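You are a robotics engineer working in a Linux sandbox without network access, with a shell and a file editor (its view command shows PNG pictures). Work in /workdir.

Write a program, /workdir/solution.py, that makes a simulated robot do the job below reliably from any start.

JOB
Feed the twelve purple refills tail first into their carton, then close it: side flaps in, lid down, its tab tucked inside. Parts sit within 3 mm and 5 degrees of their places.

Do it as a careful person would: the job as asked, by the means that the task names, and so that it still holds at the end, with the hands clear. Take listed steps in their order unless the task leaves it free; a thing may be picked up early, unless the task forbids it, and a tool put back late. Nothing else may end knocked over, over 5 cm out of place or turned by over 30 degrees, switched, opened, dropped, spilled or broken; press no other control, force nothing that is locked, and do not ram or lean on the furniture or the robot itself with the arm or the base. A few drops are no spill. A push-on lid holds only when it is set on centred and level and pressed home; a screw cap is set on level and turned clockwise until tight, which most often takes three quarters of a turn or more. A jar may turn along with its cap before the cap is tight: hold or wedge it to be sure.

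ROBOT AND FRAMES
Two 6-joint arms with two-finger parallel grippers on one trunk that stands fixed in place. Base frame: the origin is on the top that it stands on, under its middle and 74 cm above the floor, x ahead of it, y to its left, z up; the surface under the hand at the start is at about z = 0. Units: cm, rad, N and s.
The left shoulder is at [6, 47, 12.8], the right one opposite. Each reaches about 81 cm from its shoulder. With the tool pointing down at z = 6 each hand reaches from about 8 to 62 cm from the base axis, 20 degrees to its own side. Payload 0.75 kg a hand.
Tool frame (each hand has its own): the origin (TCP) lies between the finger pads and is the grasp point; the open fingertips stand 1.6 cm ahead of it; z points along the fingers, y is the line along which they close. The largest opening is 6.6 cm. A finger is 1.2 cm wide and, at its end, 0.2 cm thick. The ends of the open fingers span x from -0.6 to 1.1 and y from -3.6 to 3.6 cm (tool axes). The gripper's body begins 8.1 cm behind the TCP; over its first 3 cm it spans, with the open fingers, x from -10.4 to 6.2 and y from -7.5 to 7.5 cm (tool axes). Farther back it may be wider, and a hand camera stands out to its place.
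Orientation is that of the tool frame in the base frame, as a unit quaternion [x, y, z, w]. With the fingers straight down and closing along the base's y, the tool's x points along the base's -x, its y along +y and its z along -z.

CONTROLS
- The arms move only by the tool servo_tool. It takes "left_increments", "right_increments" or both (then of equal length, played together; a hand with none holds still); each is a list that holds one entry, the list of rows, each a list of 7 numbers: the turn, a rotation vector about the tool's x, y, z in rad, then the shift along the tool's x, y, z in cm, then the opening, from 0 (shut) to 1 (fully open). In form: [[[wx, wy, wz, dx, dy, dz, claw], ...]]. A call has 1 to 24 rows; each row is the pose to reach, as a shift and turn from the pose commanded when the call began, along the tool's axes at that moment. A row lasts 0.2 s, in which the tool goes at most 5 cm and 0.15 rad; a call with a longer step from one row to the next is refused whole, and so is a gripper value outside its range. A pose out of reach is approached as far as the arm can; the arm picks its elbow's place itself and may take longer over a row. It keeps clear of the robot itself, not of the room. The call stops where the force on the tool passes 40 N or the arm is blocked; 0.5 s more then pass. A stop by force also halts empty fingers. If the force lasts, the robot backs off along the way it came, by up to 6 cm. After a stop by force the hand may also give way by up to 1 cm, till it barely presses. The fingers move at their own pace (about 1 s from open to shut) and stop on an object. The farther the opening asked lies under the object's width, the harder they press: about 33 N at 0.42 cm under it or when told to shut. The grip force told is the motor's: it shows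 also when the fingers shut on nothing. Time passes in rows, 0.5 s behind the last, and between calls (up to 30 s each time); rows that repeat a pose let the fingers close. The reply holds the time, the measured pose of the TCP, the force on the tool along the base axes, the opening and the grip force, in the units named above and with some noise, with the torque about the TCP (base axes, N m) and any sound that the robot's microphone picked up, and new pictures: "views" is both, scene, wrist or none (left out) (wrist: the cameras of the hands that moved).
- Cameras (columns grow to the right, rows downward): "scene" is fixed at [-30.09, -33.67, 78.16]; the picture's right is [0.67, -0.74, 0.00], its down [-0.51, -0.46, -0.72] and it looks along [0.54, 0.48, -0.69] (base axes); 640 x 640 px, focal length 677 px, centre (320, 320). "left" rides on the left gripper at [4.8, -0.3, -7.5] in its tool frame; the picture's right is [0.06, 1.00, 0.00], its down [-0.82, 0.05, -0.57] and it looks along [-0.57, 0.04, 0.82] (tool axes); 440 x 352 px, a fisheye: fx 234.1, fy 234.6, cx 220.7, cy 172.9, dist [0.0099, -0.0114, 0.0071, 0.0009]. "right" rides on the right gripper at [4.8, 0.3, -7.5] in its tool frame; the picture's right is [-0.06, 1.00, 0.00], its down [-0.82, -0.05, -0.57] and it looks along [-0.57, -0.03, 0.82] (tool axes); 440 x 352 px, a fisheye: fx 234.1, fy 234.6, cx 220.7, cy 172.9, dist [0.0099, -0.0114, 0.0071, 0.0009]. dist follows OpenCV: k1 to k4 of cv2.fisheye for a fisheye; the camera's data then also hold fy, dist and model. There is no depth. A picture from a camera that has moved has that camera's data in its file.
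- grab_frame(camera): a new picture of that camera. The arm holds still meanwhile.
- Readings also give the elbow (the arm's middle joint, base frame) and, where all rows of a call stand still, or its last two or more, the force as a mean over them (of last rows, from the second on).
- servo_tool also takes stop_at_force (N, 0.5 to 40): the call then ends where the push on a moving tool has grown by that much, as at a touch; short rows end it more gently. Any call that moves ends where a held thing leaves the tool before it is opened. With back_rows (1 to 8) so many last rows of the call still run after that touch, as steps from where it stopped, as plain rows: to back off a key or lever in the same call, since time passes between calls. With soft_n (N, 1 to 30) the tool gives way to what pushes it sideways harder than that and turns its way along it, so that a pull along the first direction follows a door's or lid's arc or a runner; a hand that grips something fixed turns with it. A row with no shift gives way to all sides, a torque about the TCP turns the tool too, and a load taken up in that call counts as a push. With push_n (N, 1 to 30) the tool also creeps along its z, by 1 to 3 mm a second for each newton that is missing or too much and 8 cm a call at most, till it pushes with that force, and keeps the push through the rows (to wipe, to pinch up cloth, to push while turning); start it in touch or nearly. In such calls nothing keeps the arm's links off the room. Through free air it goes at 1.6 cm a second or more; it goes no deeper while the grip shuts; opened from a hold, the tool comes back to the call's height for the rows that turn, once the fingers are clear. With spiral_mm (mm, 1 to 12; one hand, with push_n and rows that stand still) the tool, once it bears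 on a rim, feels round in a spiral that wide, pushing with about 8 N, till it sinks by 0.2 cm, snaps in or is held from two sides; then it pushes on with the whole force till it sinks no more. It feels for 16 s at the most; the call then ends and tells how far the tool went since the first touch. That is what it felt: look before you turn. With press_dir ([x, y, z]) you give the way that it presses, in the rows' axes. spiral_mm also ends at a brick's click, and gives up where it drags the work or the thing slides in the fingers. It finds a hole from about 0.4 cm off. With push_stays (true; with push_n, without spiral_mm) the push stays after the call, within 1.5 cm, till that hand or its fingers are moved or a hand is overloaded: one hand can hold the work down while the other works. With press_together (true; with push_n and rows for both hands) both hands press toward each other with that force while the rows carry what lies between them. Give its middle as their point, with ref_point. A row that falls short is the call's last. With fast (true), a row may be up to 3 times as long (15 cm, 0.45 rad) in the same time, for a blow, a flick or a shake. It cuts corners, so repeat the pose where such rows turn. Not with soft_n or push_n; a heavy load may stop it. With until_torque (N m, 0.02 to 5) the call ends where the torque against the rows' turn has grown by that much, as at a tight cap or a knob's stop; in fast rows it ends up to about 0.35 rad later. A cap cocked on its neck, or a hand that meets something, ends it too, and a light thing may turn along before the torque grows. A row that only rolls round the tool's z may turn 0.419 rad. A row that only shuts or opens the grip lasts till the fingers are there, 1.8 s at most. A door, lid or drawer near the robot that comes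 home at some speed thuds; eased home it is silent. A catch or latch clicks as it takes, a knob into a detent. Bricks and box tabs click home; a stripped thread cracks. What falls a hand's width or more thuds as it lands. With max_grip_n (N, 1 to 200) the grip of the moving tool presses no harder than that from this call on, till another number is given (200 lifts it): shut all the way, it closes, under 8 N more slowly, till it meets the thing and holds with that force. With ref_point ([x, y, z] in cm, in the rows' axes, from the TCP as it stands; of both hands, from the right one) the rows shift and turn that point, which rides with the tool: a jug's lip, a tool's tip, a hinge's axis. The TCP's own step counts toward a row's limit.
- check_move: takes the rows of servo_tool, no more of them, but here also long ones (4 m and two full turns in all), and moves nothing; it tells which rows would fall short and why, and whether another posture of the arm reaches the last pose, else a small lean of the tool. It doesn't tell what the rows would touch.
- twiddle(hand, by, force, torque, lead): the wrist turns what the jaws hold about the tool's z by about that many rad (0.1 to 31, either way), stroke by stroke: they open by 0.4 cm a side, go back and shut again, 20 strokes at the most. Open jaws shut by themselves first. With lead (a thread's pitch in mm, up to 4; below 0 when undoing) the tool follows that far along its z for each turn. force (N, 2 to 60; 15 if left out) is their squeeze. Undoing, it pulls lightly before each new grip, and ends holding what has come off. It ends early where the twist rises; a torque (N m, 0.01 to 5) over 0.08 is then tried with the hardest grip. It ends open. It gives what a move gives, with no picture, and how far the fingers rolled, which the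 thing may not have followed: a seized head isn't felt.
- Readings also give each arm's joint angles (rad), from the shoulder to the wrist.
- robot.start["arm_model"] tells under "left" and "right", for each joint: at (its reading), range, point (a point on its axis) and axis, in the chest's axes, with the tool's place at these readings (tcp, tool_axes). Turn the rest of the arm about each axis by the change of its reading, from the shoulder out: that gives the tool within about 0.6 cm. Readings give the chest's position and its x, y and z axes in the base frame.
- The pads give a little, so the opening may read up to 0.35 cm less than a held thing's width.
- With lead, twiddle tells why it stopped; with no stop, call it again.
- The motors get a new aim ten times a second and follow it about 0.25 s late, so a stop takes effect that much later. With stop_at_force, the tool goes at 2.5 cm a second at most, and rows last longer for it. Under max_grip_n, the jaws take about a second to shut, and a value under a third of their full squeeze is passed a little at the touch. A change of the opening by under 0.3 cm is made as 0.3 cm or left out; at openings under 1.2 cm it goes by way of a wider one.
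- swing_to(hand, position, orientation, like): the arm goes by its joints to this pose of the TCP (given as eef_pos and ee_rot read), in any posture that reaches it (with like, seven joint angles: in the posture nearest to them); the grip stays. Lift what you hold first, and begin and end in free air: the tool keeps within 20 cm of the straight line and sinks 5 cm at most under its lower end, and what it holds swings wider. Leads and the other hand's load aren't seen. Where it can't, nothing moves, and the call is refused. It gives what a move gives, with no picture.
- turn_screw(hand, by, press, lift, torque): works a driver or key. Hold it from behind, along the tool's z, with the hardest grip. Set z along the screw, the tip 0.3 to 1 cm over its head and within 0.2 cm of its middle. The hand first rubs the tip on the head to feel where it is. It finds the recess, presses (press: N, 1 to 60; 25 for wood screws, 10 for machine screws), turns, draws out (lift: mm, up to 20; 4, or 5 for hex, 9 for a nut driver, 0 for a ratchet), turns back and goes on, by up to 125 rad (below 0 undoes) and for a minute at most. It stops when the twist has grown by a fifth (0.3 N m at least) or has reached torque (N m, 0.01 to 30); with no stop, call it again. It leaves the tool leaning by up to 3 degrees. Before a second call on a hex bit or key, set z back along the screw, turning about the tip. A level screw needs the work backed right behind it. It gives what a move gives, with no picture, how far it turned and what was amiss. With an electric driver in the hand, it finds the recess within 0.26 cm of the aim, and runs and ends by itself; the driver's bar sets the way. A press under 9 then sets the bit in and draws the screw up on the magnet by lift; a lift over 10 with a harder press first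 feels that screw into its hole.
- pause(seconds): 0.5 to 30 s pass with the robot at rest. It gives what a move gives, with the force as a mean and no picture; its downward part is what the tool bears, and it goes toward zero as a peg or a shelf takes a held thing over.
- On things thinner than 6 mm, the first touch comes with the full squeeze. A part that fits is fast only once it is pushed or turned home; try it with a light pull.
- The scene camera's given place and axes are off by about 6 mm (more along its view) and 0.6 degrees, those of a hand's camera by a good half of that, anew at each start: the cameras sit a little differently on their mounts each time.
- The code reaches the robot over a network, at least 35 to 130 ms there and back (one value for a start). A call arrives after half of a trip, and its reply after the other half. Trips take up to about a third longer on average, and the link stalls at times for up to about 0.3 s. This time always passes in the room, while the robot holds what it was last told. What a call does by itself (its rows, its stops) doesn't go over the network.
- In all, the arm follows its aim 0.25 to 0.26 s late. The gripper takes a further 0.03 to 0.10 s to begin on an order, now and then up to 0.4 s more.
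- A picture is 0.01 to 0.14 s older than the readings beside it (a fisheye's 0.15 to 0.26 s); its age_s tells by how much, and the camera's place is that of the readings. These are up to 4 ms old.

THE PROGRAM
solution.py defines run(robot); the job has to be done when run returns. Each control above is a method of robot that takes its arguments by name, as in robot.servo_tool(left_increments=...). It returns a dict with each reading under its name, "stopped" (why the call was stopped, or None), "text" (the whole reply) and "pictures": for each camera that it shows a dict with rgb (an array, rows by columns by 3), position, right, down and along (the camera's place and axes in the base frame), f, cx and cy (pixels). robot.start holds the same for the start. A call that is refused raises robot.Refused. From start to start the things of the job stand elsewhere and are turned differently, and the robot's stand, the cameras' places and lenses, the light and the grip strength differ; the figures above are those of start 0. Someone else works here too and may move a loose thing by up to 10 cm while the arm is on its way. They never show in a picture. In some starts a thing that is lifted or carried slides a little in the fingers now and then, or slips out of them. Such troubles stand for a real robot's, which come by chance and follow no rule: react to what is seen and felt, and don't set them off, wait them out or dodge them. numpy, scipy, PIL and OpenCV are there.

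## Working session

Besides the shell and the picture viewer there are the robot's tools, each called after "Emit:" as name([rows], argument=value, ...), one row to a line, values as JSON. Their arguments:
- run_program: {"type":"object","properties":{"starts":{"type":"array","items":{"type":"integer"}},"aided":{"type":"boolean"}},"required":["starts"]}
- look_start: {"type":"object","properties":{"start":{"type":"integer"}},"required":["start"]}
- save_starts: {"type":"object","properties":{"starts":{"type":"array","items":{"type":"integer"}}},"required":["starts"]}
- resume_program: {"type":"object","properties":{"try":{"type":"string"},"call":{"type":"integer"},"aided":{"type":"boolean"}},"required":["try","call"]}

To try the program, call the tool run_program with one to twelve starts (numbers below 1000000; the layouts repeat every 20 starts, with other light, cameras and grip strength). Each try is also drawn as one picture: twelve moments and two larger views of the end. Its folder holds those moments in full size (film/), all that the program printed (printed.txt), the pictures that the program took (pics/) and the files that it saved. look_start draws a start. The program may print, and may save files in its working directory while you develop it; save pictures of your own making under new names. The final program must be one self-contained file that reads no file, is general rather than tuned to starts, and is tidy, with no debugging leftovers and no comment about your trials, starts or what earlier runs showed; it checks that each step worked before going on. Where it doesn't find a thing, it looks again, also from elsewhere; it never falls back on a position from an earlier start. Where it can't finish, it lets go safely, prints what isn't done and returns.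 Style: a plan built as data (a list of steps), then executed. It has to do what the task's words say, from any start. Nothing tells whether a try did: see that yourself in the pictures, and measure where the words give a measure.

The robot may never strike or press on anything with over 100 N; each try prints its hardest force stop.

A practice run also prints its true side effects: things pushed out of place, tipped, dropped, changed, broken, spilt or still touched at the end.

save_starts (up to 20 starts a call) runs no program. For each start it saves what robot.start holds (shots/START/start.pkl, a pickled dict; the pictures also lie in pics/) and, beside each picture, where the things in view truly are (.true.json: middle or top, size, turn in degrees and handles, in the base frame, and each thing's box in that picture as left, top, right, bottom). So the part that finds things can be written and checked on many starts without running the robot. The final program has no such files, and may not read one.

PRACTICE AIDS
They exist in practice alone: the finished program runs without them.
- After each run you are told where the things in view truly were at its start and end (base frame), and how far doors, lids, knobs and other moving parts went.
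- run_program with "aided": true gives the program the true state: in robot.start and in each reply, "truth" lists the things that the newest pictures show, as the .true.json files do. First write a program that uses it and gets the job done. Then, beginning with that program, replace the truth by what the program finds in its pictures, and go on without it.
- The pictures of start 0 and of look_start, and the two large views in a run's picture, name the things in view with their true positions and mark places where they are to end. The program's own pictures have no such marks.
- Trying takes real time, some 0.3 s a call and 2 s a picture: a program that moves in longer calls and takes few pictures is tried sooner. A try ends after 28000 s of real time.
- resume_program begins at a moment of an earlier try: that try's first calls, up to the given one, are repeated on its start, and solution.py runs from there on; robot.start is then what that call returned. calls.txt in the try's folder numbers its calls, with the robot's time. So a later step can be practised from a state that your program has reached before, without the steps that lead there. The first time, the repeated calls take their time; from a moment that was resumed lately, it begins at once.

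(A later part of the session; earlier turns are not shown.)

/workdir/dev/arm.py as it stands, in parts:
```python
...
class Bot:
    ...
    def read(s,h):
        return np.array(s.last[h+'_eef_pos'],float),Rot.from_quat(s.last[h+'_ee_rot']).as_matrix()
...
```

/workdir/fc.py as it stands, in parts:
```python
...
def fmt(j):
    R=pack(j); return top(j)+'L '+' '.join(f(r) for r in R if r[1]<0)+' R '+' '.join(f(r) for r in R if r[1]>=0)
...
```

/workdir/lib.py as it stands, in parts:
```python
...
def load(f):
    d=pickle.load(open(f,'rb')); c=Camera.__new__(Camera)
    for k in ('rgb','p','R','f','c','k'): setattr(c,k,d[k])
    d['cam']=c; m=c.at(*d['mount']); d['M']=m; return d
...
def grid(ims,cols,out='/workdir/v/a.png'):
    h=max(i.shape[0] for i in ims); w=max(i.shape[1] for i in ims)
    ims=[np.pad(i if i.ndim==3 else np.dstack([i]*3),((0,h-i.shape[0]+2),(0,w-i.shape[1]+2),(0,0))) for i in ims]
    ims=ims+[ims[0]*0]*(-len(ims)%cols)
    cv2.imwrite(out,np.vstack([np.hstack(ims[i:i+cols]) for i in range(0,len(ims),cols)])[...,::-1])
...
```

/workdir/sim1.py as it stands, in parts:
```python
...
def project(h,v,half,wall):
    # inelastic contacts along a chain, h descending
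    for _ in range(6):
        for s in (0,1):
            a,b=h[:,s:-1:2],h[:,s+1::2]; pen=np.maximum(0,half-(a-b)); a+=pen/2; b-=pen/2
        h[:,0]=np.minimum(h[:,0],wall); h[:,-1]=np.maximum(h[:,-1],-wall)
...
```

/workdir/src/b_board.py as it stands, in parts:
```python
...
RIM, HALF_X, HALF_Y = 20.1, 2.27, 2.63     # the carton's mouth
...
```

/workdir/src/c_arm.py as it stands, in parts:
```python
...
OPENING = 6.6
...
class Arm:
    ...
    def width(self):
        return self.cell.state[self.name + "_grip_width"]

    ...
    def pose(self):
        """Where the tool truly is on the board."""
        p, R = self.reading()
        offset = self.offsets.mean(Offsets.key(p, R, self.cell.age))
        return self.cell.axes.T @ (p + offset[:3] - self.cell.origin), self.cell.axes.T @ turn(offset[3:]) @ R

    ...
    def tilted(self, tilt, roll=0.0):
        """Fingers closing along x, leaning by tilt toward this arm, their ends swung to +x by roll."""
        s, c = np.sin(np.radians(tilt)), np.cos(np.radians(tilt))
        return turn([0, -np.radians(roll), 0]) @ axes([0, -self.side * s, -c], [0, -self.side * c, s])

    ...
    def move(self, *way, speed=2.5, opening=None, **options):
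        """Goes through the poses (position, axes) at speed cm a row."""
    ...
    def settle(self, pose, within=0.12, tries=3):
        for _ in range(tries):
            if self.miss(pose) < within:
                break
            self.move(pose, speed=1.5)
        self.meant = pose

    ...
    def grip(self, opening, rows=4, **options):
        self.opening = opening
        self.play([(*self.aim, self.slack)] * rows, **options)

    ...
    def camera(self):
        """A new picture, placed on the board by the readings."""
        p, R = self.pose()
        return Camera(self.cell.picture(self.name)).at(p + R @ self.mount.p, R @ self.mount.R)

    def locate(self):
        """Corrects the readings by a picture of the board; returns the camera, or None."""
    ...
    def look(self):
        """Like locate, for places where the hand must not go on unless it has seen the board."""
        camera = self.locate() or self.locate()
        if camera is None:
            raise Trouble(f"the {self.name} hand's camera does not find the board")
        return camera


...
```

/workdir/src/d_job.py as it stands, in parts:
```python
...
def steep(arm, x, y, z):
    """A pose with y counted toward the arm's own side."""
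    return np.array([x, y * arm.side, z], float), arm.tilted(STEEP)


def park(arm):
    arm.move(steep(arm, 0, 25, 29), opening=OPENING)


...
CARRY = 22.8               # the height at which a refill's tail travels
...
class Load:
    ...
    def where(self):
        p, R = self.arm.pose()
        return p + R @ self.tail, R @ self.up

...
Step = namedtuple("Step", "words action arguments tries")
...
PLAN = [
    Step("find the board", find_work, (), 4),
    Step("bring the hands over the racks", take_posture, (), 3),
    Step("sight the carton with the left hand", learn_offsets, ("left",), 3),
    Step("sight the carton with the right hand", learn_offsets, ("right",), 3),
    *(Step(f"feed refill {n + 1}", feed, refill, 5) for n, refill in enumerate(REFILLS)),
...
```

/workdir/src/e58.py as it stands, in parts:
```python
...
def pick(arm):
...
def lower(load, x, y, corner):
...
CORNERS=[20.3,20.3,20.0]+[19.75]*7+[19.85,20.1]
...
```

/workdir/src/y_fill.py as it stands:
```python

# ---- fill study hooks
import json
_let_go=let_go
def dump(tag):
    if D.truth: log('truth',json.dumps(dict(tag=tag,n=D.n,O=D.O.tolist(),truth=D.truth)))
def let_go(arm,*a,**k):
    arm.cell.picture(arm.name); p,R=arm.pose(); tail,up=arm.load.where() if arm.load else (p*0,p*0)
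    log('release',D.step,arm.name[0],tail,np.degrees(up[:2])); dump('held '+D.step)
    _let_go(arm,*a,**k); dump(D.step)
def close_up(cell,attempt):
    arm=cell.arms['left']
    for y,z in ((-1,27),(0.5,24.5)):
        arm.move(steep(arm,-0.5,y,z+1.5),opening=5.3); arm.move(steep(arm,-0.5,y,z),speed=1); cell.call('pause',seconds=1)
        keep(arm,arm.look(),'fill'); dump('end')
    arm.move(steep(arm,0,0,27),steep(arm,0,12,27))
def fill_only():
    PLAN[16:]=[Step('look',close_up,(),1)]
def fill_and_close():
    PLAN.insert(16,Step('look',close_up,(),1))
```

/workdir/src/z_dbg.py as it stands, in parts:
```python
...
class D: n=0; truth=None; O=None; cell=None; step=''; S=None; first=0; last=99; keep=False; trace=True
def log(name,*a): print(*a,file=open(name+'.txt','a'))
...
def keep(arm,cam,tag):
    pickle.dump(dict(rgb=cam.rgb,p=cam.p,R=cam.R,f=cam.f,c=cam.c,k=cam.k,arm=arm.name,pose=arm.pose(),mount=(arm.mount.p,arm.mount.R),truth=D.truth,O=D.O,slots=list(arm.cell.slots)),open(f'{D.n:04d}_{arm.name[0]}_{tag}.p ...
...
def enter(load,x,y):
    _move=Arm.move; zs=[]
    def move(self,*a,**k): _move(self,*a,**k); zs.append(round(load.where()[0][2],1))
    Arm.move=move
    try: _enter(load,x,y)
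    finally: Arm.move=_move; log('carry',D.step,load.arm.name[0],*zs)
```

View /workdir/v/a.png

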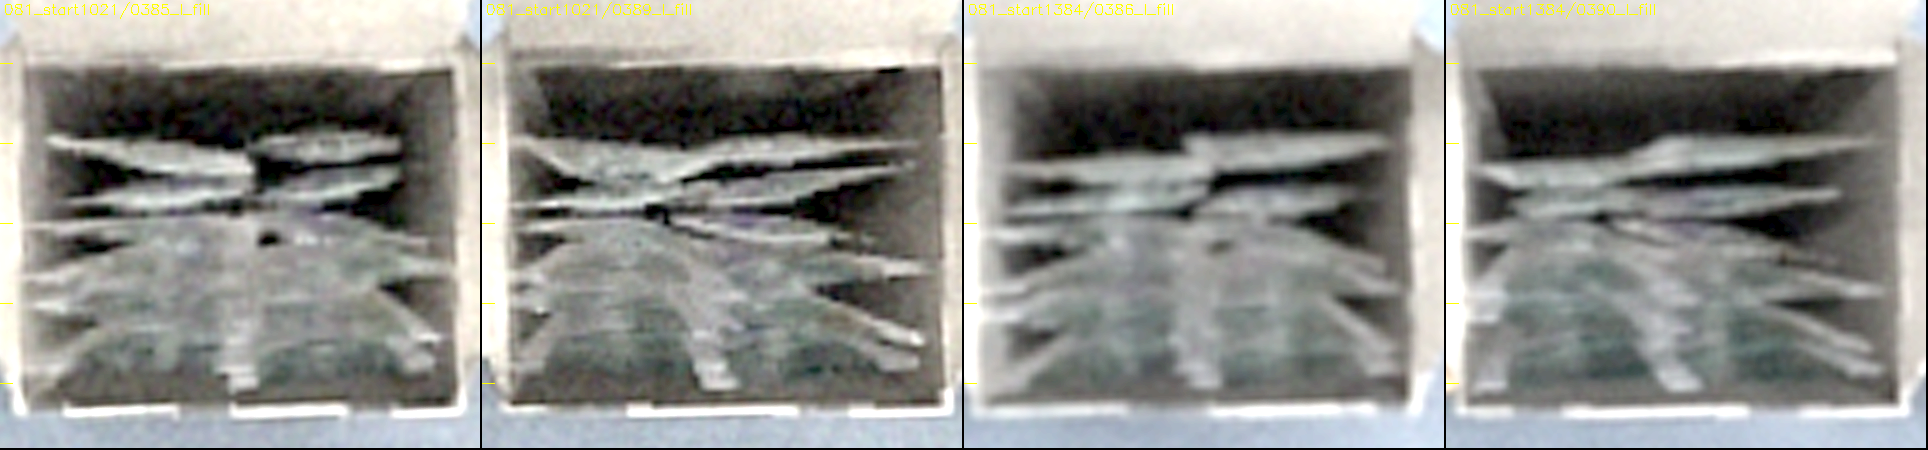

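```bash
cd /workdir && python3 fc.py steps runs/081_*; python3 - <<'E'
import json
from fc import *
for d in ('runs/081_start1021','runs/081_start1384'):
    for j in map(json.loads,open(d+'/truth.txt')):
        if j['tag'].startswith('held') and int(j['tag'].split()[-1])>6: print(j['tag'][-2:],fmt(j))
E
awk '{print $3}' runs/081_start1021/creep.txt | uniq -c | tr '\n' ' '; grep 'refill 1[12]' runs/081_start1021/creep.txt
```

```text
081_start1021
  1 t-0.1,0.0 L -1.9,1.1|2+0 R 
  2 t-0.1,0.0 L -1.9,1.1|0+5 R -1.7,1.3|1+0
  3 t-0.1,0.1 L -1.9,1.1|0+5 R -1.7,1.3|1+0 -0.9,1.3|0+0
  4 t-0.1,0.1 L -2.0,1.1|0+6 -1.0,1.2|2+0 R -1.8,1.3|1-1 -1.3,1.3|1-1
  5 t-0.1,0.0 L -2.0,1.2|0+6 -1.1,1.2|2+0 -0.6,1.2|2+1 R -1.8,1.3|1-2 -1.3,1.3|1-1
  6 t-0.1,0.0 c0.0,0.0 L -2.0,1.1|0+9 -1.3,1.2|1-4 -0.7,1.2|1+4 R -1.3,1.3|0-9 -0.5,1.3|2+0
  7 t-0.1,0.0 c0.0,0.0 L -2.0,1.1|0+25 -1.3,1.2|1-4 -0.7,1.2|1+5 R -1.3,1.3|0-10 -0.5,1.3|2+0 0.0,1.1|2+0
  8 t-0.1,0.0 L -2.0,1.1|0-18 -1.3,1.2|1-4 -0.7,1.2|1+5 0.2,1.2|2+0 R -1.8,1.3|0+0 -1.3,1.3|0-9 -0.5,1.3|2+0 -0.1,1.2|2-1
  9 t-0.1,-0.1 L -2.0,1.2|0+9 -1.3,1.3|1-5 -0.7,1.3|1+5 0.2,1.2|2-1 0.7,1.3|3+1 R -1.8,1.3|0+0 -1.2,1.2|0-10 -0.5,1.2|2-1 -0.1,1.1|2-2
  10 t-0.1,-0.1 L -2.0,1.2|0+0 -1.3,1.3|1-5 -0.7,1.3|1+6 -0.1,1.2|1-7 0.5,1.3|1+0 R -1.8,1.3|0+0 -1.3,1.2|0-10 -0.6,1.2|1-2 -0.1,1.1|1-9 0.8,1.1|3+0
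  11 t-0.0,0.0 L -1.9,1.2|0+25 -1.2,1.3|1-4 -0.6,1.3|1+6 0.0,1.2|1-6 0.7,1.3|1+3 R -1.8,1.3|0+0 -1.2,1.3|0-10 -0.5,1.3|1-1 0.0,1.2|1-8 0.6,1.2|2+6 1.2,1.2|2+0
  12 t-0.0,0.0 c0.1,0.0 L -1.9,1.2|0+42 -1.2,1.3|1-4 -0.6,1.3|1+7 0.0,1.2|1-5 0.7,1.3|1+7 1.5,1.3|3+1 R -1.2,1.2|0-11 -0.5,1.2|1+0 0.0,1.1|1-7 0.6,1.2|1+5 1.2,1.2|1-1
  end t-0.0,0.0 L -1.9,1.2|0+42 -1.2,1.3|1-4 -0.6,1.3|1+7 0.0,1.2|1-5 0.7,1.3|1+7 1.5,1.3|3+1 R -1.7,1.2|0+0 -1.2,1.2|0-11 -0.5,1.2|1+0 0.0,1.1|1-7 0.6,1.2|1+5 1.2,1.2|1-1
  end t-0.0,0.0 L -1.9,1.2|0+42 -1.2,1.3|1-4 -0.6,1.3|1+7 0.0,1.2|1-5 0.7,1.3|1+7 1.5,1.3|3+1 R -1.7,1.2|0+0 -1.2,1.2|0-11 -0.5,1.2|1+0 0.0,1.1|1-7 0.6,1.2|1+5 1.2,1.2|1-1
081_start1384
  1 t-0.1,-0.1 L -1.9,1.3|2+1 R 
  2 t-0.1,0.1 L -2.0,1.2|0+3 R -1.5,1.3|0+0
  3 t-0.1,0.1 L -2.0,1.2|0+4 R -1.8,1.3|1+0 -1.3,1.3|2+0
  4 t-0.1,-0.1 L -2.0,1.3|0+3 -1.0,1.2|2+0 R -1.8,1.2|1-1 -1.3,1.2|1-2
  5 t-0.1,-0.1 L -2.0,1.3|0+4 -1.1,1.2|2+0 -0.7,1.3|2+1 R -1.9,1.2|1+5 -1.3,1.2|2-2
  6 t-0.1,0.1 c0.0,0.1 L -1.3,1.1|1-5 -0.8,1.2|1+1 R -1.3,1.3|1-6 -0.3,1.3|1+0
  7 t-0.1,0.1 c0.0,0.1 L -1.3,1.1|1-6 -0.8,1.2|1+1 R -1.3,1.3|1-6 -0.5,1.3|2+0 0.0,1.2|3+4
  8 t-0.1,-0.1 c0.0,0.0 L -1.4,1.2|1-6 -0.8,1.3|1+1 0.4,1.3|2+0 R -1.3,1.2|1-7 -0.6,1.2|2-1 -0.1,1.2|2-2
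  9 t-0.1,-0.1 c0.0,0.0 L -1.4,1.2|1-6 -0.8,1.3|1+1 0.1,1.3|3+0 0.9,1.3|2+0 R -1.3,1.2|1-7 -0.6,1.2|2-2 -0.1,1.2|2-2
  10 t-0.1,0.0 c0.0,0.0 L -1.4,1.2|1-6 -0.8,1.3|1+1 -0.2,1.2|2-10 0.4,1.3|2+0 R -1.3,1.3|1-7 -0.6,1.2|1+1 -0.1,1.3|1-2 0.8,1.2|3+0
  11 t-0.0,0.1 c0.1,0.1 L -1.9,1.2|0+7 -1.3,1.1|1-5 -0.7,1.2|1+1 -0.1,1.2|2-9 0.6,1.2|2+1 R -1.2,1.3|1-7 -0.6,1.3|2+2 0.0,1.3|2-1 0.6,1.3|2+7 1.1,1.2|2+3
  12 t-0.0,0.1 c0.1,0.1 L -1.9,1.2|0+5 -1.2,1.1|1-5 -0.7,1.2|1+1 -0.1,1.2|2-10 0.6,1.2|2+1 1.5,1.2|3+0 R -1.2,1.3|1-7 -0.6,1.3|2+2 0.0,1.3|2-1 0.6,1.3|2+7 1.1,1.2|2+3
  end t-0.0,0.1 L -1.9,1.2|0+5 -1.2,1.1|1-5 -0.7,1.2|1+1 -0.1,1.2|2-10 0.6,1.2|2+1 1.5,1.2|3+0 R -1.8,1.3|1+5 -1.2,1.3|1-7 -0.6,1.3|2+2 0.0,1.3|2-1 0.6,1.3|2+7 1.1,1.2|2+3
  end t-0.0,0.1 L -1.9,1.2|0+5 -1.2,1.1|1-5 -0.7,1.2|1+1 -0.1,1.2|2-10 0.6,1.2|2+1 1.5,1.2|3+0 R -1.8,1.3|1+5 -1.2,1.3|1-7 -0.6,1.3|2+2 0.0,1.3|2-1 0.6,1.3|2+7 1.1,1.2|2+3
 7 t-0.1,0.0 c0.0,0.0 L -1.3,1.2|1-4 -0.7,1.2|1+5 R -1.8,1.3|0+0 -1.3,1.3|0-9 -0.5,1.3|2+0 0.0,1.1|2+2^1.6
 8 t-0.1,0.0 c0.0,0.0 L -2.0,1.1|0-30 -1.3,1.2|1-4 -0.7,1.2|1+5 0.4,1.2|2+0^1.8 R -1.3,1.3|0-9 -0.5,1.3|2+0 -0.1,1.2|2-1
 9 t-0.1,-0.1 c0.0,0.0 L -2.0,1.2|0+0 -1.3,1.3|1-5 -0.7,1.3|1+5 0.2,1.2|2-1 0.8,1.2|2-8^1.2 R -1.2,1.2|0-10 -0.5,1.2|2-1 -0.1,1.1|2-2
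10 t-0.1,-0.1 c0.0,0.0 L -1.3,1.3|1-4 -0.7,1.3|1+6 -0.1,1.2|1-6 0.5,1.3|1+0 R -1.8,1.3|0-1 -1.3,1.2|0-10 -0.6,1.2|1-2 -0.1,1.1|1-9 1.0,1.1|2+3^1.4
11 t-0.0,0.0 c0.1,0.0 L -1.2,1.3|1-3 -0.6,1.3|1+6 0.0,1.2|1-6 0.7,1.3|1+3 R -1.8,1.3|0+0 -1.2,1.3|0-10 -0.5,1.3|1-1 0.0,1.2|1-8 0.6,1.2|2+6 1.4,1.1|2+2^1.2
12 t-0.0,0.0 c0.1,0.0 L -1.9,1.2|0+38 -1.2,1.3|1-3 -0.6,1.3|1+7 0.0,1.2|1-5 0.7,1.3|1+8 1.7,1.2|2-9^1.8 R -1.2,1.2|0-11 -0.5,1.2|1+0 0.0,1.1|1-7 0.6,1.2|1+6 1.2,1.2|1-1
 7 t-0.1,0.1 c0.0,0.1 L -1.3,1.1|1-5 -0.8,1.2|1+1 R -2.0,1.3|1+5 -1.3,1.3|1-6 -0.5,1.3|2+0 -0.1,1.2|2+10^1.4
 8 t-0.1,-0.1 c0.0,0.0 L -2.0,1.3|0+3 -1.4,1.2|1-6 -0.8,1.3|1+1 0.4,1.3|2-7^1.1 R -1.3,1.2|1-8 -0.6,1.2|2-1 -0.1,1.2|2-2
 9 t-0.1,-0.1 c0.0,0.0 L -2.0,1.3|0+4 -1.4,1.2|1-6 -0.8,1.3|1+1 0.1,1.3|3+0 0.9,1.2|2-16^1.2 R -1.3,1.2|1-8 -0.6,1.2|2-1 -0.1,1.2|2-2
10 t-0.1,0.0 c0.0,0.0 L -1.4,1.2|1-6 -0.8,1.3|1+1 -0.2,1.2|2-10 0.4,1.3|2+0 R -1.9,1.2|1+4 -1.3,1.3|1-8 -0.6,1.2|1+1 -0.1,1.3|1-2 1.0,1.2|2+2^1.5
11 t-0.0,0.1 c0.1,0.1 L -1.3,1.1|1-5 -0.7,1.2|1+1 -0.1,1.2|2-9 0.6,1.2|2+1 R -1.9,1.3|1+5 -1.2,1.3|1-7 -0.6,1.3|2+2 0.0,1.3|2-1 0.6,1.3|2+7 1.2,1.2|2+5^1.3
12 t-0.0,0.1 c0.1,0.1 L -1.9,1.2|0+5 -1.2,1.1|1-5 -0.7,1.2|1+1 -0.1,1.2|2-10 0.6,1.2|2+1 1.7,1.1|3-1^1.6 R -1.2,1.3|1-7 -0.6,1.3|2+2 0.0,1.3|2-1 0.6,1.3|2+7 1.1,1.2|2+3
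      4 1       5 2       2 3       2 4       3 5       6 6       3 7       3 8       4 9       5 10       9 11       5 12 feed refill 11 r 0 new  [-0.04  0.07 -0.18] [-0.31 -0.29  0.15]
feed refill 11 r 1 new  [-0.25  0.03 -0.2 ] [-0.14  0.42 -0.34]
feed refill 11 r 2 new  [-0.08  0.18 -0.1 ] [ 0.23 -0.25  0.11]
feed refill 11 r 3 keep [-0.04 -0.03 -0.06] [ 0.12 -0.08 -0.1 ]
feed refill 11 r 4 keep [-0.1   0.02  0.02] [ 0.19 -0.07  0.08]
feed refill 11 r 5 keep [-0.09  0.02  0.03] [0.26 0.01 0.11]
feed refill 11 r 6 keep [ 0.07 -0.03  0.07] [ 0.18 -0.06  0.08]
feed refill 11 r 7 keep [0.05 0.02 0.03] [ 0.29 -0.16  0.14]
feed refill 11 r 8 keep [ 0.01  0.01 -0.02] [ 0.29 -0.16  0.14]
feed refill 12 l 0 new  [-0.12 -0.05 -0.13] [-0.1  -0.08 -0.27]
feed refill 12 l 1 keep [-0.1  -0.04 -0.09] [-0.1  -0.13 -0.43]
feed refill 12 l 2 keep [ 0.08 -0.04  0.08] [-0.11 -0.08 -0.28]
feed refill 12 l 3 keep [-0.04  0.04 -0.01] [-0.   -0.02 -0.38]
feed refill 12 l 4 keep [-0.02  0.05 -0.01] [-0.03  0.   -0.31]
```

```bash
cd /workdir && cat > src/e59.py <<'E'
def probe(cell,attempt):
    arm=cell.arms['left']; R=arm.tilted(60); far=np.array([.86,0,1.64])
    at=lambda d,z:(np.array([-4,23.83-d,z])-R@far,R)
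    arm.move(at(-1,24),opening=2.0); arm.look()
    arm.grip(0,8,max_grip_n=2); print('empty',arm.width()); arm.grip(2.0)
    for z in (19.0,17.5,15,12,9,7.5):
        arm.move(at(-1,z)); arm.locate(); out=[]
        for d in (.15,.35,.7,1.1,1.7):
            arm.move(at(d,z),speed=.5); arm.settle(at(d,z),.08,3)
            p,Q=arm.pose(); t=p+Q@far
            arm.grip(0,12,max_grip_n=2); w=arm.width(); f=cell.state['left_gripper_force']
            out.append('d%.2f w%.2f %.1fN'%(23.83-t[1],w,f)); arm.grip(2.0,5)
        print(z,' | '.join(out))
    arm.move(at(-1,7.5),at(-1,26))
PLAN[2:]=[Step('probe',probe,(),1)]
E
./mk.sh a_geo.py b_board.py c_arm.py d_job.py z_dbg.py y_fill.py e59.py
```

```text
(no output)
```

Emit:
run_program(starts=[1021], aided=true)

```text
start 1021: the program ran to its end; ended at 311 s after 214 calls; force stops 0; side effects: none; picture: runs/082_start1021/film.png
truly, at the start (base frame, cm): purple ink refill middle [14.8, 14.0, 10.3], turned 180.0 degrees; purple ink refill middle [22.8, 14.0, 10.3], turned 180.0 degrees; purple ink refill middle [14.8, 18.5, 10.3], turned 180.0 degrees; purple ink refill middle [22.8, 18.5, 10.3], turned 180.0 degrees; purple ink refill middle [14.8, 23.0, 10.3], turned 180.0 degrees; purple ink refill middle [22.8, 23.0, 10.3], turned 180.0 degrees; purple ink refill middle [14.8, -13.0, 10.3], turned 180.0 degrees; purple ink refill middle [22.8, -13.0, 10.3], turned 180.0 degrees; purple ink refill middle [14.8, -17.5, 10.3], turned 180.0 degrees; purple ink refill middle [22.8, -17.5, 10.3], turned 180.0 degrees; purple ink refill middle [14.8, -22.0, 10.3], turned 180.0 degrees; purple ink refill middle [22.8, -22.0, 10.3], turned 180.0 degrees; purple ink carton tuck tab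 middle [23.4, 0.5, 24.1], turned to 12.0 degrees (shut 100.0, open 0.0); purple ink carton lid middle [22.0, 0.5, 21.7], turned to 122.0 degrees (shut 0.0, open 150.0); purple ink carton left flap middle [19.0, 3.6, 21.1], turned to 112.0 degrees (shut 0.0, open 140.0); purple ink carton right flap middle [19.0, -2.7, 21.0], turned to 118.0 degrees (shut 0.0, open 140.0)
truly, at the end (base frame, cm): purple ink refill middle [14.8, 14.0, 10.3], turned 180.0 degrees; purple ink refill middle [22.8, 14.0, 10.3], turned 180.0 degrees; purple ink refill middle [14.8, 18.5, 10.3], turned 180.0 degrees; purple ink refill middle [22.8, 18.5, 10.3], turned 180.0 degrees; purple ink refill middle [14.9, 22.9, 10.3], turned 180.0 degrees; purple ink refill middle [22.8, 23.0, 10.3], turned 180.0 degrees; purple ink refill middle [14.8, -13.0, 10.3], turned 180.0 degrees; purple ink refill middle [22.8, -13.0, 10.3], turned 180.0 degrees; purple ink refill middle [14.8, -17.5, 10.3], turned 180.0 degrees; purple ink refill middle [22.8, -17.5, 10.3], turned 180.0 degrees; purple ink refill middle [14.8, -22.0, 10.3], turned 180.0 degrees; purple ink refill middle [22.8, -22.0, 10.3], turned 180.0 degrees; purple ink carton left flap middle [19.0, 3.6, 21.1], turned to 112.1 degrees (shut 0.0, open 140.0); purple ink carton right flap middle [19.0, -2.7, 21.0], turned to 118.1 degrees (shut 0.0, open 140.0); purple ink refill carton middle [18.8, 0.5, 10.7], turned -90.0 degrees; purple ink carton tuck tab middle [23.3, 0.5, 24.2], turned to 12.0 degrees (shut 100.0, open 0.0)
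truly, parts that move: purple ink carton tuck tab turns from 100 (shut) to 0 (open) degrees: 12 at the start, 12 to 12 on the way, 12 at the end; purple ink carton lid turns from 0 (shut) to 150 (open) degrees: 122 at the start, 120.9 to 122 on the way, 120.9 at the end; purple ink carton left flap turns from 0 (shut) to 140 (open) degrees: 112 at the start, 112 to 112.1 on the way, 112.1 at the end; purple ink carton right flap turns from 0 (shut) to 140 (open) degrees: 118 at the start, 118 to 118.1 on the way, 118.1 at the end
empty 0.0
19.0 d0.16 w0.00 19.6N | d0.30 w0.03 12.3N | d0.65 w0.03 22.6N | d1.04 w0.09 9.7N | d1.62 w0.03 29.5N
17.5 d0.12 w0.00 14.4N | d0.34 w0.09 29.7N | d0.67 w0.19 4.9N | d1.09 w0.22 4.1N | d1.72 w0.22 4.1N
15 d0.12 w0.00 15.1N | d0.40 w0.22 4.2N | d0.70 w0.37 3.8N | d1.05 w0.40 2.2N | d1.72 w0.43 1.0N
12 d-0.37 w0.00 16.9N | d-0.43 w0.00 19.2N | d0.60 w0.37 4.7N | d0.72 w0.40 2.8N | d1.76 w0.40 1.5N
9 d1.77 w0.40 4.7N | d1.82 w0.40 1.7N | d1.81 w0.40 4.4N | d1.79 w0.40 1.7N | d1.81 w0.40 4.4N
7.5 d1.82 w0.40 4.5N | d1.82 w0.40 2.4N | d1.74 w0.40 4.0N | d1.83 w0.40 1.2N | d1.81 w0.40 4.0N
Done: twelve refills are in the carton, and it is closed.
lef 112.1 rig 118.1 tuc 12
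```

```bash
cd /workdir && cat > src/e60.py <<'E'
def peer(cell,attempt,hand):
    arm=cell.arms[hand]; other=cell.arms['left' if hand=='right' else 'right']
    pick(arm); load=arm.load
    watch=steep(other,0.3,9,27); other.move(watch,opening=OPENING); other.locate(); other.settle(watch,.1)
    before=other.look(); x=before.p[0]; y=-.6*arm.side
    here=load.where()[0]
    arm.move(load.pose([*here[:2], CARRY])); arm.move(load.pose([0, np.clip(here[1], -7, 7), CARRY]), load.pose([x, y, CARRY]))
    out=[]
    for dx in (0,.8,-.8):
        arm.move(load.pose([x+dx, y, RIM + 1.4]), speed=1); arm.look(); 
        tail,up=load.where(); T=min((t for t in D.truth if t['name']=='purple ink refill'),key=lambda t:np.linalg.norm(np.array(t['centre'])-D.O-tail-9*up))
        cam=other.camera(); out.append((cam.rgb,tail,up,np.array(T['centre'])-D.O))
        log('peer',hand,dx,tail,np.degrees(up[:2]),np.array(T['centre'])-D.O-tail-9*up)
    keep(other,before,'bg'); pickle.dump(out,open(f'{D.n:04d}_{other.name[0]}_fg.pkl','wb'))
    park(other)
    n=int(D.step.split()[-1])-1
    enter(load,0.2,y); lower(load,XS[n],-1.22*arm.side,CORNERS[n]); let_go(arm,False); park(arm)
XS=[-1.55+.45*n for n in range(12)]
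PLAN[4:]=[Step(f"feed refill {n + 1}", peer, (("left","right")[n%2],), 1) for n in range(4)]
E
./mk.sh a_geo.py b_board.py c_arm.py d_job.py z_dbg.py y_fill.py e58.py e60.py
```

```text
(no output)
```

Emit:
run_program(starts=[3136,2110], aided=true)

```text
start 3136: the program ran to its end; ended at 280 s after 227 calls; force stops 0; side effects: none; picture: runs/083_start3136/film.png
truly, at the start (base frame, cm): purple ink refill middle [14.8, 19.0, 10.3], turned 180.0 degrees; purple ink refill middle [22.8, 19.0, 10.3], turned 180.0 degrees; purple ink refill middle [14.8, 23.5, 10.3], turned 180.0 degrees; purple ink refill middle [22.8, 23.5, 10.3], turned 180.0 degrees; purple ink refill middle [14.8, 28.0, 10.3], turned 180.0 degrees; purple ink refill middle [22.8, 28.0, 10.3], turned 180.0 degrees; purple ink refill middle [14.8, -8.0, 10.3], turned 180.0 degrees; purple ink refill middle [22.8, -8.0, 10.3], turned 180.0 degrees; purple ink refill middle [14.8, -12.5, 10.3], turned 180.0 degrees; purple ink refill middle [22.8, -12.5, 10.3], turned 180.0 degrees; purple ink refill middle [14.8, -17.0, 10.3], turned 180.0 degrees; purple ink refill middle [22.8, -17.0, 10.3], turned 180.0 degrees; purple ink carton tuck tab middle [23.4, 5.5, 24.1], turned to 12.0 degrees (shut 100.0, open 0.0); purple ink carton right flap middle [19.0, 2.3, 21.0], turned to 118.0 degrees (shut 0.0, open 140.0); purple ink carton lid middle [22.0, 5.5, 21.7], turned to 122.0 degrees (shut 0.0, open 150.0); purple ink carton left flap middle [19.0, 8.6, 21.1], turned to 112.0 degrees (shut 0.0, open 140.0)
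truly, at the end (base frame, cm): purple ink refill middle [14.8, 19.0, 10.3], turned -1.0 degrees; purple ink refill middle [22.8, 19.0, 10.3], turned -1.0 degrees; purple ink refill middle [14.8, 23.5, 10.3], turned -1.0 degrees; purple ink refill middle [22.8, 23.5, 10.3], turned -1.0 degrees; purple ink refill middle [20.1, 4.3, 10.5], turned 179.0 degrees; purple ink refill middle [17.3, 4.3, 10.5], turned 0.0 degrees; purple ink refill middle [14.8, -8.0, 10.3], turned -1.0 degrees; purple ink refill middle [22.8, -8.0, 10.3], turned -1.0 degrees; purple ink refill middle [14.8, -12.5, 10.3], turned -1.0 degrees; purple ink refill middle [22.8, -12.5, 10.3], turned -1.0 degrees; purple ink refill middle [17.0, 6.8, 10.5], turned 0.0 degrees; purple ink refill middle [17.7, 6.8, 10.5], turned 0.0 degrees; purple ink carton right flap middle [19.0, 2.4, 21.0], turned to 118.0 degrees (shut 0.0, open 140.0); purple ink carton left flap middle [19.0, 8.6, 21.1], turned to 112.0 degrees (shut 0.0, open 140.0); purple ink carton tuck tab middle [23.4, 5.6, 24.2], turned to 12.0 degrees (shut 100.0, open 0.0); purple ink carton lid middle [22.1, 5.6, 21.7], turned to 121.0 degrees (shut 0.0, open 150.0)
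truly, parts that move: purple ink carton tuck tab turns from 100 (shut) to 0 (open) degrees: 12 at the start, 12 to 12 on the way, 12 at the end; purple ink carton right flap turns from 0 (shut) to 140 (open) degrees: 118 at the start, 118 to 118 on the way, 118 at the end; purple ink carton lid turns from 0 (shut) to 150 (open) degrees: 122 at the start, 121 to 122 on the way, 121 at the end; purple ink carton left flap turns from 0 (shut) to 140 (open) degrees: 112 at the start, 112 to 112 on the way, 112 at the end
Done: twelve refills are in the carton, and it is closed.
lef 112 lid 121 rig 118 tuc 12 [2.1 0.1]

start 2110: the program ran to its end; ended at 335 s after 234 calls; force stops 0; side effects: none; picture: runs/083_start2110/film.png
truly, at the start (base frame, cm): purple ink refill middle [14.8, 14.0, 10.3], turned 180.0 degrees; purple ink refill middle [22.8, 14.0, 10.3], turned 180.0 degrees; purple ink refill middle [14.8, 18.5, 10.3], turned 180.0 degrees; purple ink refill middle [22.8, 18.5, 10.3], turned 180.0 degrees; purple ink refill middle [14.8, 23.0, 10.3], turned 180.0 degrees; purple ink refill middle [22.8, 23.0, 10.3], turned 180.0 degrees; purple ink refill middle [14.8, -13.0, 10.3], turned 180.0 degrees; purple ink refill middle [22.8, -13.0, 10.3], turned 180.0 degrees; purple ink refill middle [14.8, -17.5, 10.3], turned 180.0 degrees; purple ink refill middle [22.8, -17.5, 10.3], turned 180.0 degrees; purple ink refill middle [14.8, -22.0, 10.3], turned 180.0 degrees; purple ink refill middle [22.8, -22.0, 10.3], turned 180.0 degrees; purple ink carton tuck tab middle [23.4, 0.5, 24.1], turned to 12.0 degrees (shut 100.0, open 0.0); purple ink carton lid middle [22.0, 0.5, 21.7], turned to 122.0 degrees (shut 0.0, open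 150.0); purple ink carton right flap middle [19.0, -2.7, 21.0], turned to 118.0 degrees (shut 0.0, open 140.0); purple ink carton left flap middle [19.0, 3.6, 21.1], turned to 112.0 degrees (shut 0.0, open 140.0)
truly, at the end (base frame, cm): purple ink refill middle [14.8, 14.0, 10.3], turned 0.0 degrees; purple ink refill middle [22.8, 14.0, 10.3], turned 0.0 degrees; purple ink refill middle [14.8, 18.5, 10.3], turned 0.0 degrees; purple ink refill middle [22.8, 18.5, 10.3], turned 0.0 degrees; purple ink refill middle [16.8, -0.7, 10.5], turned 2.0 degrees; purple ink refill middle [17.5, -0.7, 10.5], turned 2.0 degrees; purple ink refill middle [14.8, -13.0, 10.3], turned 0.0 degrees; purple ink refill middle [22.8, -13.0, 10.3], turned 0.0 degrees; purple ink refill middle [14.8, -17.5, 10.3], turned 0.0 degrees; purple ink refill middle [22.8, -17.5, 10.3], turned 0.0 degrees; purple ink refill middle [17.1, 1.8, 10.5], turned 0.0 degrees; purple ink refill middle [17.9, 1.4, 10.5], turned 0.0 degrees; purple ink carton left flap middle [18.9, 3.6, 21.1], turned to 112.0 degrees (shut 0.0, open 140.0); purple ink carton right flap middle [18.9, -2.6, 21.0], turned to 118.0 degrees (shut 0.0, open 140.0); purple ink carton tuck tab middle [23.3, 0.6, 24.2], turned to 12.0 degrees (shut 100.0, open 0.0); purple ink carton lid middle [22.0, 0.6, 21.7], turned to 121.1 degrees (shut 0.0, open 150.0)
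truly, parts that move: purple ink carton tuck tab turns from 100 (shut) to 0 (open) degrees: 12 at the start, 12 to 12 on the way, 12 at the end; purple ink carton lid turns from 0 (shut) to 150 (open) degrees: 122 at the start, 121.1 to 122 on the way, 121.1 at the end; purple ink carton right flap turns from 0 (shut) to 140 (open) degrees: 118 at the start, 118 to 118 on the way, 118 at the end; purple ink carton left flap turns from 0 (shut) to 140 (open) degrees: 112 at the start, 112 to 112 on the way, 112 at the end
Done: twelve refills are in the carton, and it is closed.
lef 112 lid 121.1 rig 118 tuc 12 [2.  0.1]
```

```bash
cd /workdir && python3 fc.py land runs/083_*; python3 fc.py steps runs/083_*; cat runs/083_*/peer.txt; cat > pv.py <<'E'
exec(open('lib.py').read())
ims=[]
for d in sys.argv[1:]:
  for bg,fg in list(zip(sorted(glob.glob(d+'/*_bg.pkl')),sorted(glob.glob(d+'/*_fg.pkl'))))[:2]:
    c=load(bg)['cam']; F=pickle.load(open(fg,'rb'))
    ims.append(cv2.resize(c.rgb[:200,140:300],None,fx=2.4,fy=2.4,interpolation=cv2.INTER_CUBIC))
    for rgb,tail,up,T in F:
        im=cv2.resize(rgb[:200,140:300],None,fx=2.4,fy=2.4,interpolation=cv2.INTER_CUBIC)
        for s in (1,-1):
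          for h in (0,2,4):
            u=(c.project(tail+h*up+[0,s*1.33,0])-[140,0]+.5)*2.4; cv2.circle(im,tuple(u.astype(int)),1,(255,0,0),-1)
        ims.append(im)
grid(ims[:8],4)
E
python3 pv.py runs/083_start3136
```

```text
083_start2110
  l [-1.58 -1.15  3.73] [-1.72 -0.22] -1.9,1.3|2+6^2.1 -> -1.9,1.3|2+0 t-0.1,-0.1 
  r [-1.11  1.14  3.35] [-1.89 -0.  ] -1.5,1.2|2+4^1.8 -> -1.7,1.2|3+1 t-0.1,0.0 
  l [-0.6  -1.22  3.47] [-1.63 -0.09] -0.9,1.2|2+12^1.9 -> -1.2,1.2|4+0 t-0.1,0.0 
  r [-0.13  1.    2.91] [-1.87  0.16] -0.5,1.0|2-18^1.3 -> -0.9,0.9|4+0 t-0.1,0.1 
083_start3136
  l [-1.55 -1.15  3.51] [-1.51 -0.22] -1.8,1.4|2+3^2.0 -> 0.4,1.3|12+0 t-0.0,-0.1 
  r [-1.14  1.16  3.1 ] [-1.56  0.09] -1.5,1.2|1+6^1.5 -> -1.7,1.2|3+0 t-0.0,0.1 
  l [-0.69 -1.2   3.22] [-1.72  0.18] -1.0,1.3|2-2^1.4 -> 1.1,1.3|7+1 t-0.0,-0.1 
  r [-0.18  1.18  2.81] [-2.12  0.31] -0.6,1.3|2+4^1.2 -> -1.1,1.3|5+0 t-0.0,0.1 
083_start2110
  1 t-0.1,-0.1 L -1.9,1.3|2+0 R 
  2 t-0.1,0.0 L -2.0,1.2|1+1 R -1.7,1.2|3+1
  3 t-0.1,0.0 L -2.0,1.3|1+1 -1.2,1.2|4+0 R -1.7,1.2|2+0
  4 t-0.1,0.1 L -2.0,1.2|1+2 -1.3,1.2|3+2 R -1.7,1.3|2+0 -0.9,0.9|4+0
083_start3136
  1 t-0.0,-0.1 L 0.4,1.3|12+0 R 
  2 t-0.0,0.1 L 0.7,1.2|10+0 R -1.7,1.2|3+0
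  3 t-0.0,-0.1 L -1.4,1.3|4-1 1.1,1.3|7+1 R -1.7,1.1|3+0
  4 t-0.0,0.1 L -1.5,1.2|3+0 1.3,1.2|6-1 R -1.8,1.3|3+0 -1.1,1.3|5+0
left 0 [ 0.11 -0.71 21.62] [ 0.44 -0.13] [ 0.02 -0.17 -0.12]
left 0.8 [ 1.37 -0.51 21.6 ] [-0.13  0.11] [ 0.05 -0.1  -0.2 ]
left -0.8 [-0.15 -0.65 21.35] [-0.58 -0.1 ] [ 0.04 -0.13 -0.15]
right 0 [ 0.63  0.77 21.4 ] [-0.04 -0.11] [-0.12  0.15 -0.2 ]
right 0.8 [ 1.36  0.44 21.55] [0.26 0.26] [-0.1   0.12 -0.15]
right -0.8 [ 0.18  0.75 21.49] [-0.28 -0.19] [-0.14  0.08 -0.19]
left 0 [ 0.25 -0.67 21.51] [ 0.06 -0.06] [ 0.04 -0.12 -0.11]
left 0.8 [ 1.09 -0.47 21.38] [ 0.38 -0.02] [ 0.05 -0.03 -0.18]
left -0.8 [-0.21 -0.71 21.59] [-0.44  0.1 ] [ 0.18 -0.1  -0.09]
right 0 [ 0.56  0.86 21.54] [ 0.36 -0.09] [-0.12  0.06 -0.14]
right 0.8 [ 1.46  0.62 21.42] [-0.27  0.03] [-0.12 -0.02 -0.12]
right -0.8 [-0.13  0.53 21.56] [-0.36 -0.01] [-0.11 -0.03 -0.16]
left 0 [ 0.32 -0.59 21.67] [ 0.14 -0.08] [-0.04 -0.1  -0.17]
left 0.8 [ 1.34 -0.63 21.59] [-0.24  0.33] [-0.   -0.12 -0.19]
left -0.8 [-0.26 -0.52 21.3 ] [-0.17 -0.14] [-0.01 -0.16 -0.2 ]
right 0 [ 0.65  0.82 21.08] [ 0.31 -0.02] [-0.29  0.09 -0.28]
right 0.8 [ 1.33  0.46 21.69] [-0.14  0.03] [-0.31  0.04 -0.19]
right -0.8 [ 0.09  0.81 21.38] [-0.27 -0.06] [-0.35  0.1  -0.18]
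left 0 [ 0.1  -0.68 21.78] [0.18 0.14] [ 0.07 -0.14 -0.18]
left 0.8 [ 0.94 -0.41 21.29] [ 0.41 -0.38] [-0.   -0.13 -0.19]
left -0.8 [-0.07 -0.61 21.74] [-0.79  0.22] [ 0.09 -0.13 -0.24]
right 0 [ 0.44  0.84 21.33] [ 0.22 -0.02] [-0.27  0.07 -0.23]
right 0.8 [ 1.15  0.47 21.69] [ 0.02 -0.19] [-0.26  0.06 -0.19]
right -0.8 [-0.1   0.8  21.29] [-0.17 -0.04] [-0.28  0.11 -0.19]
```

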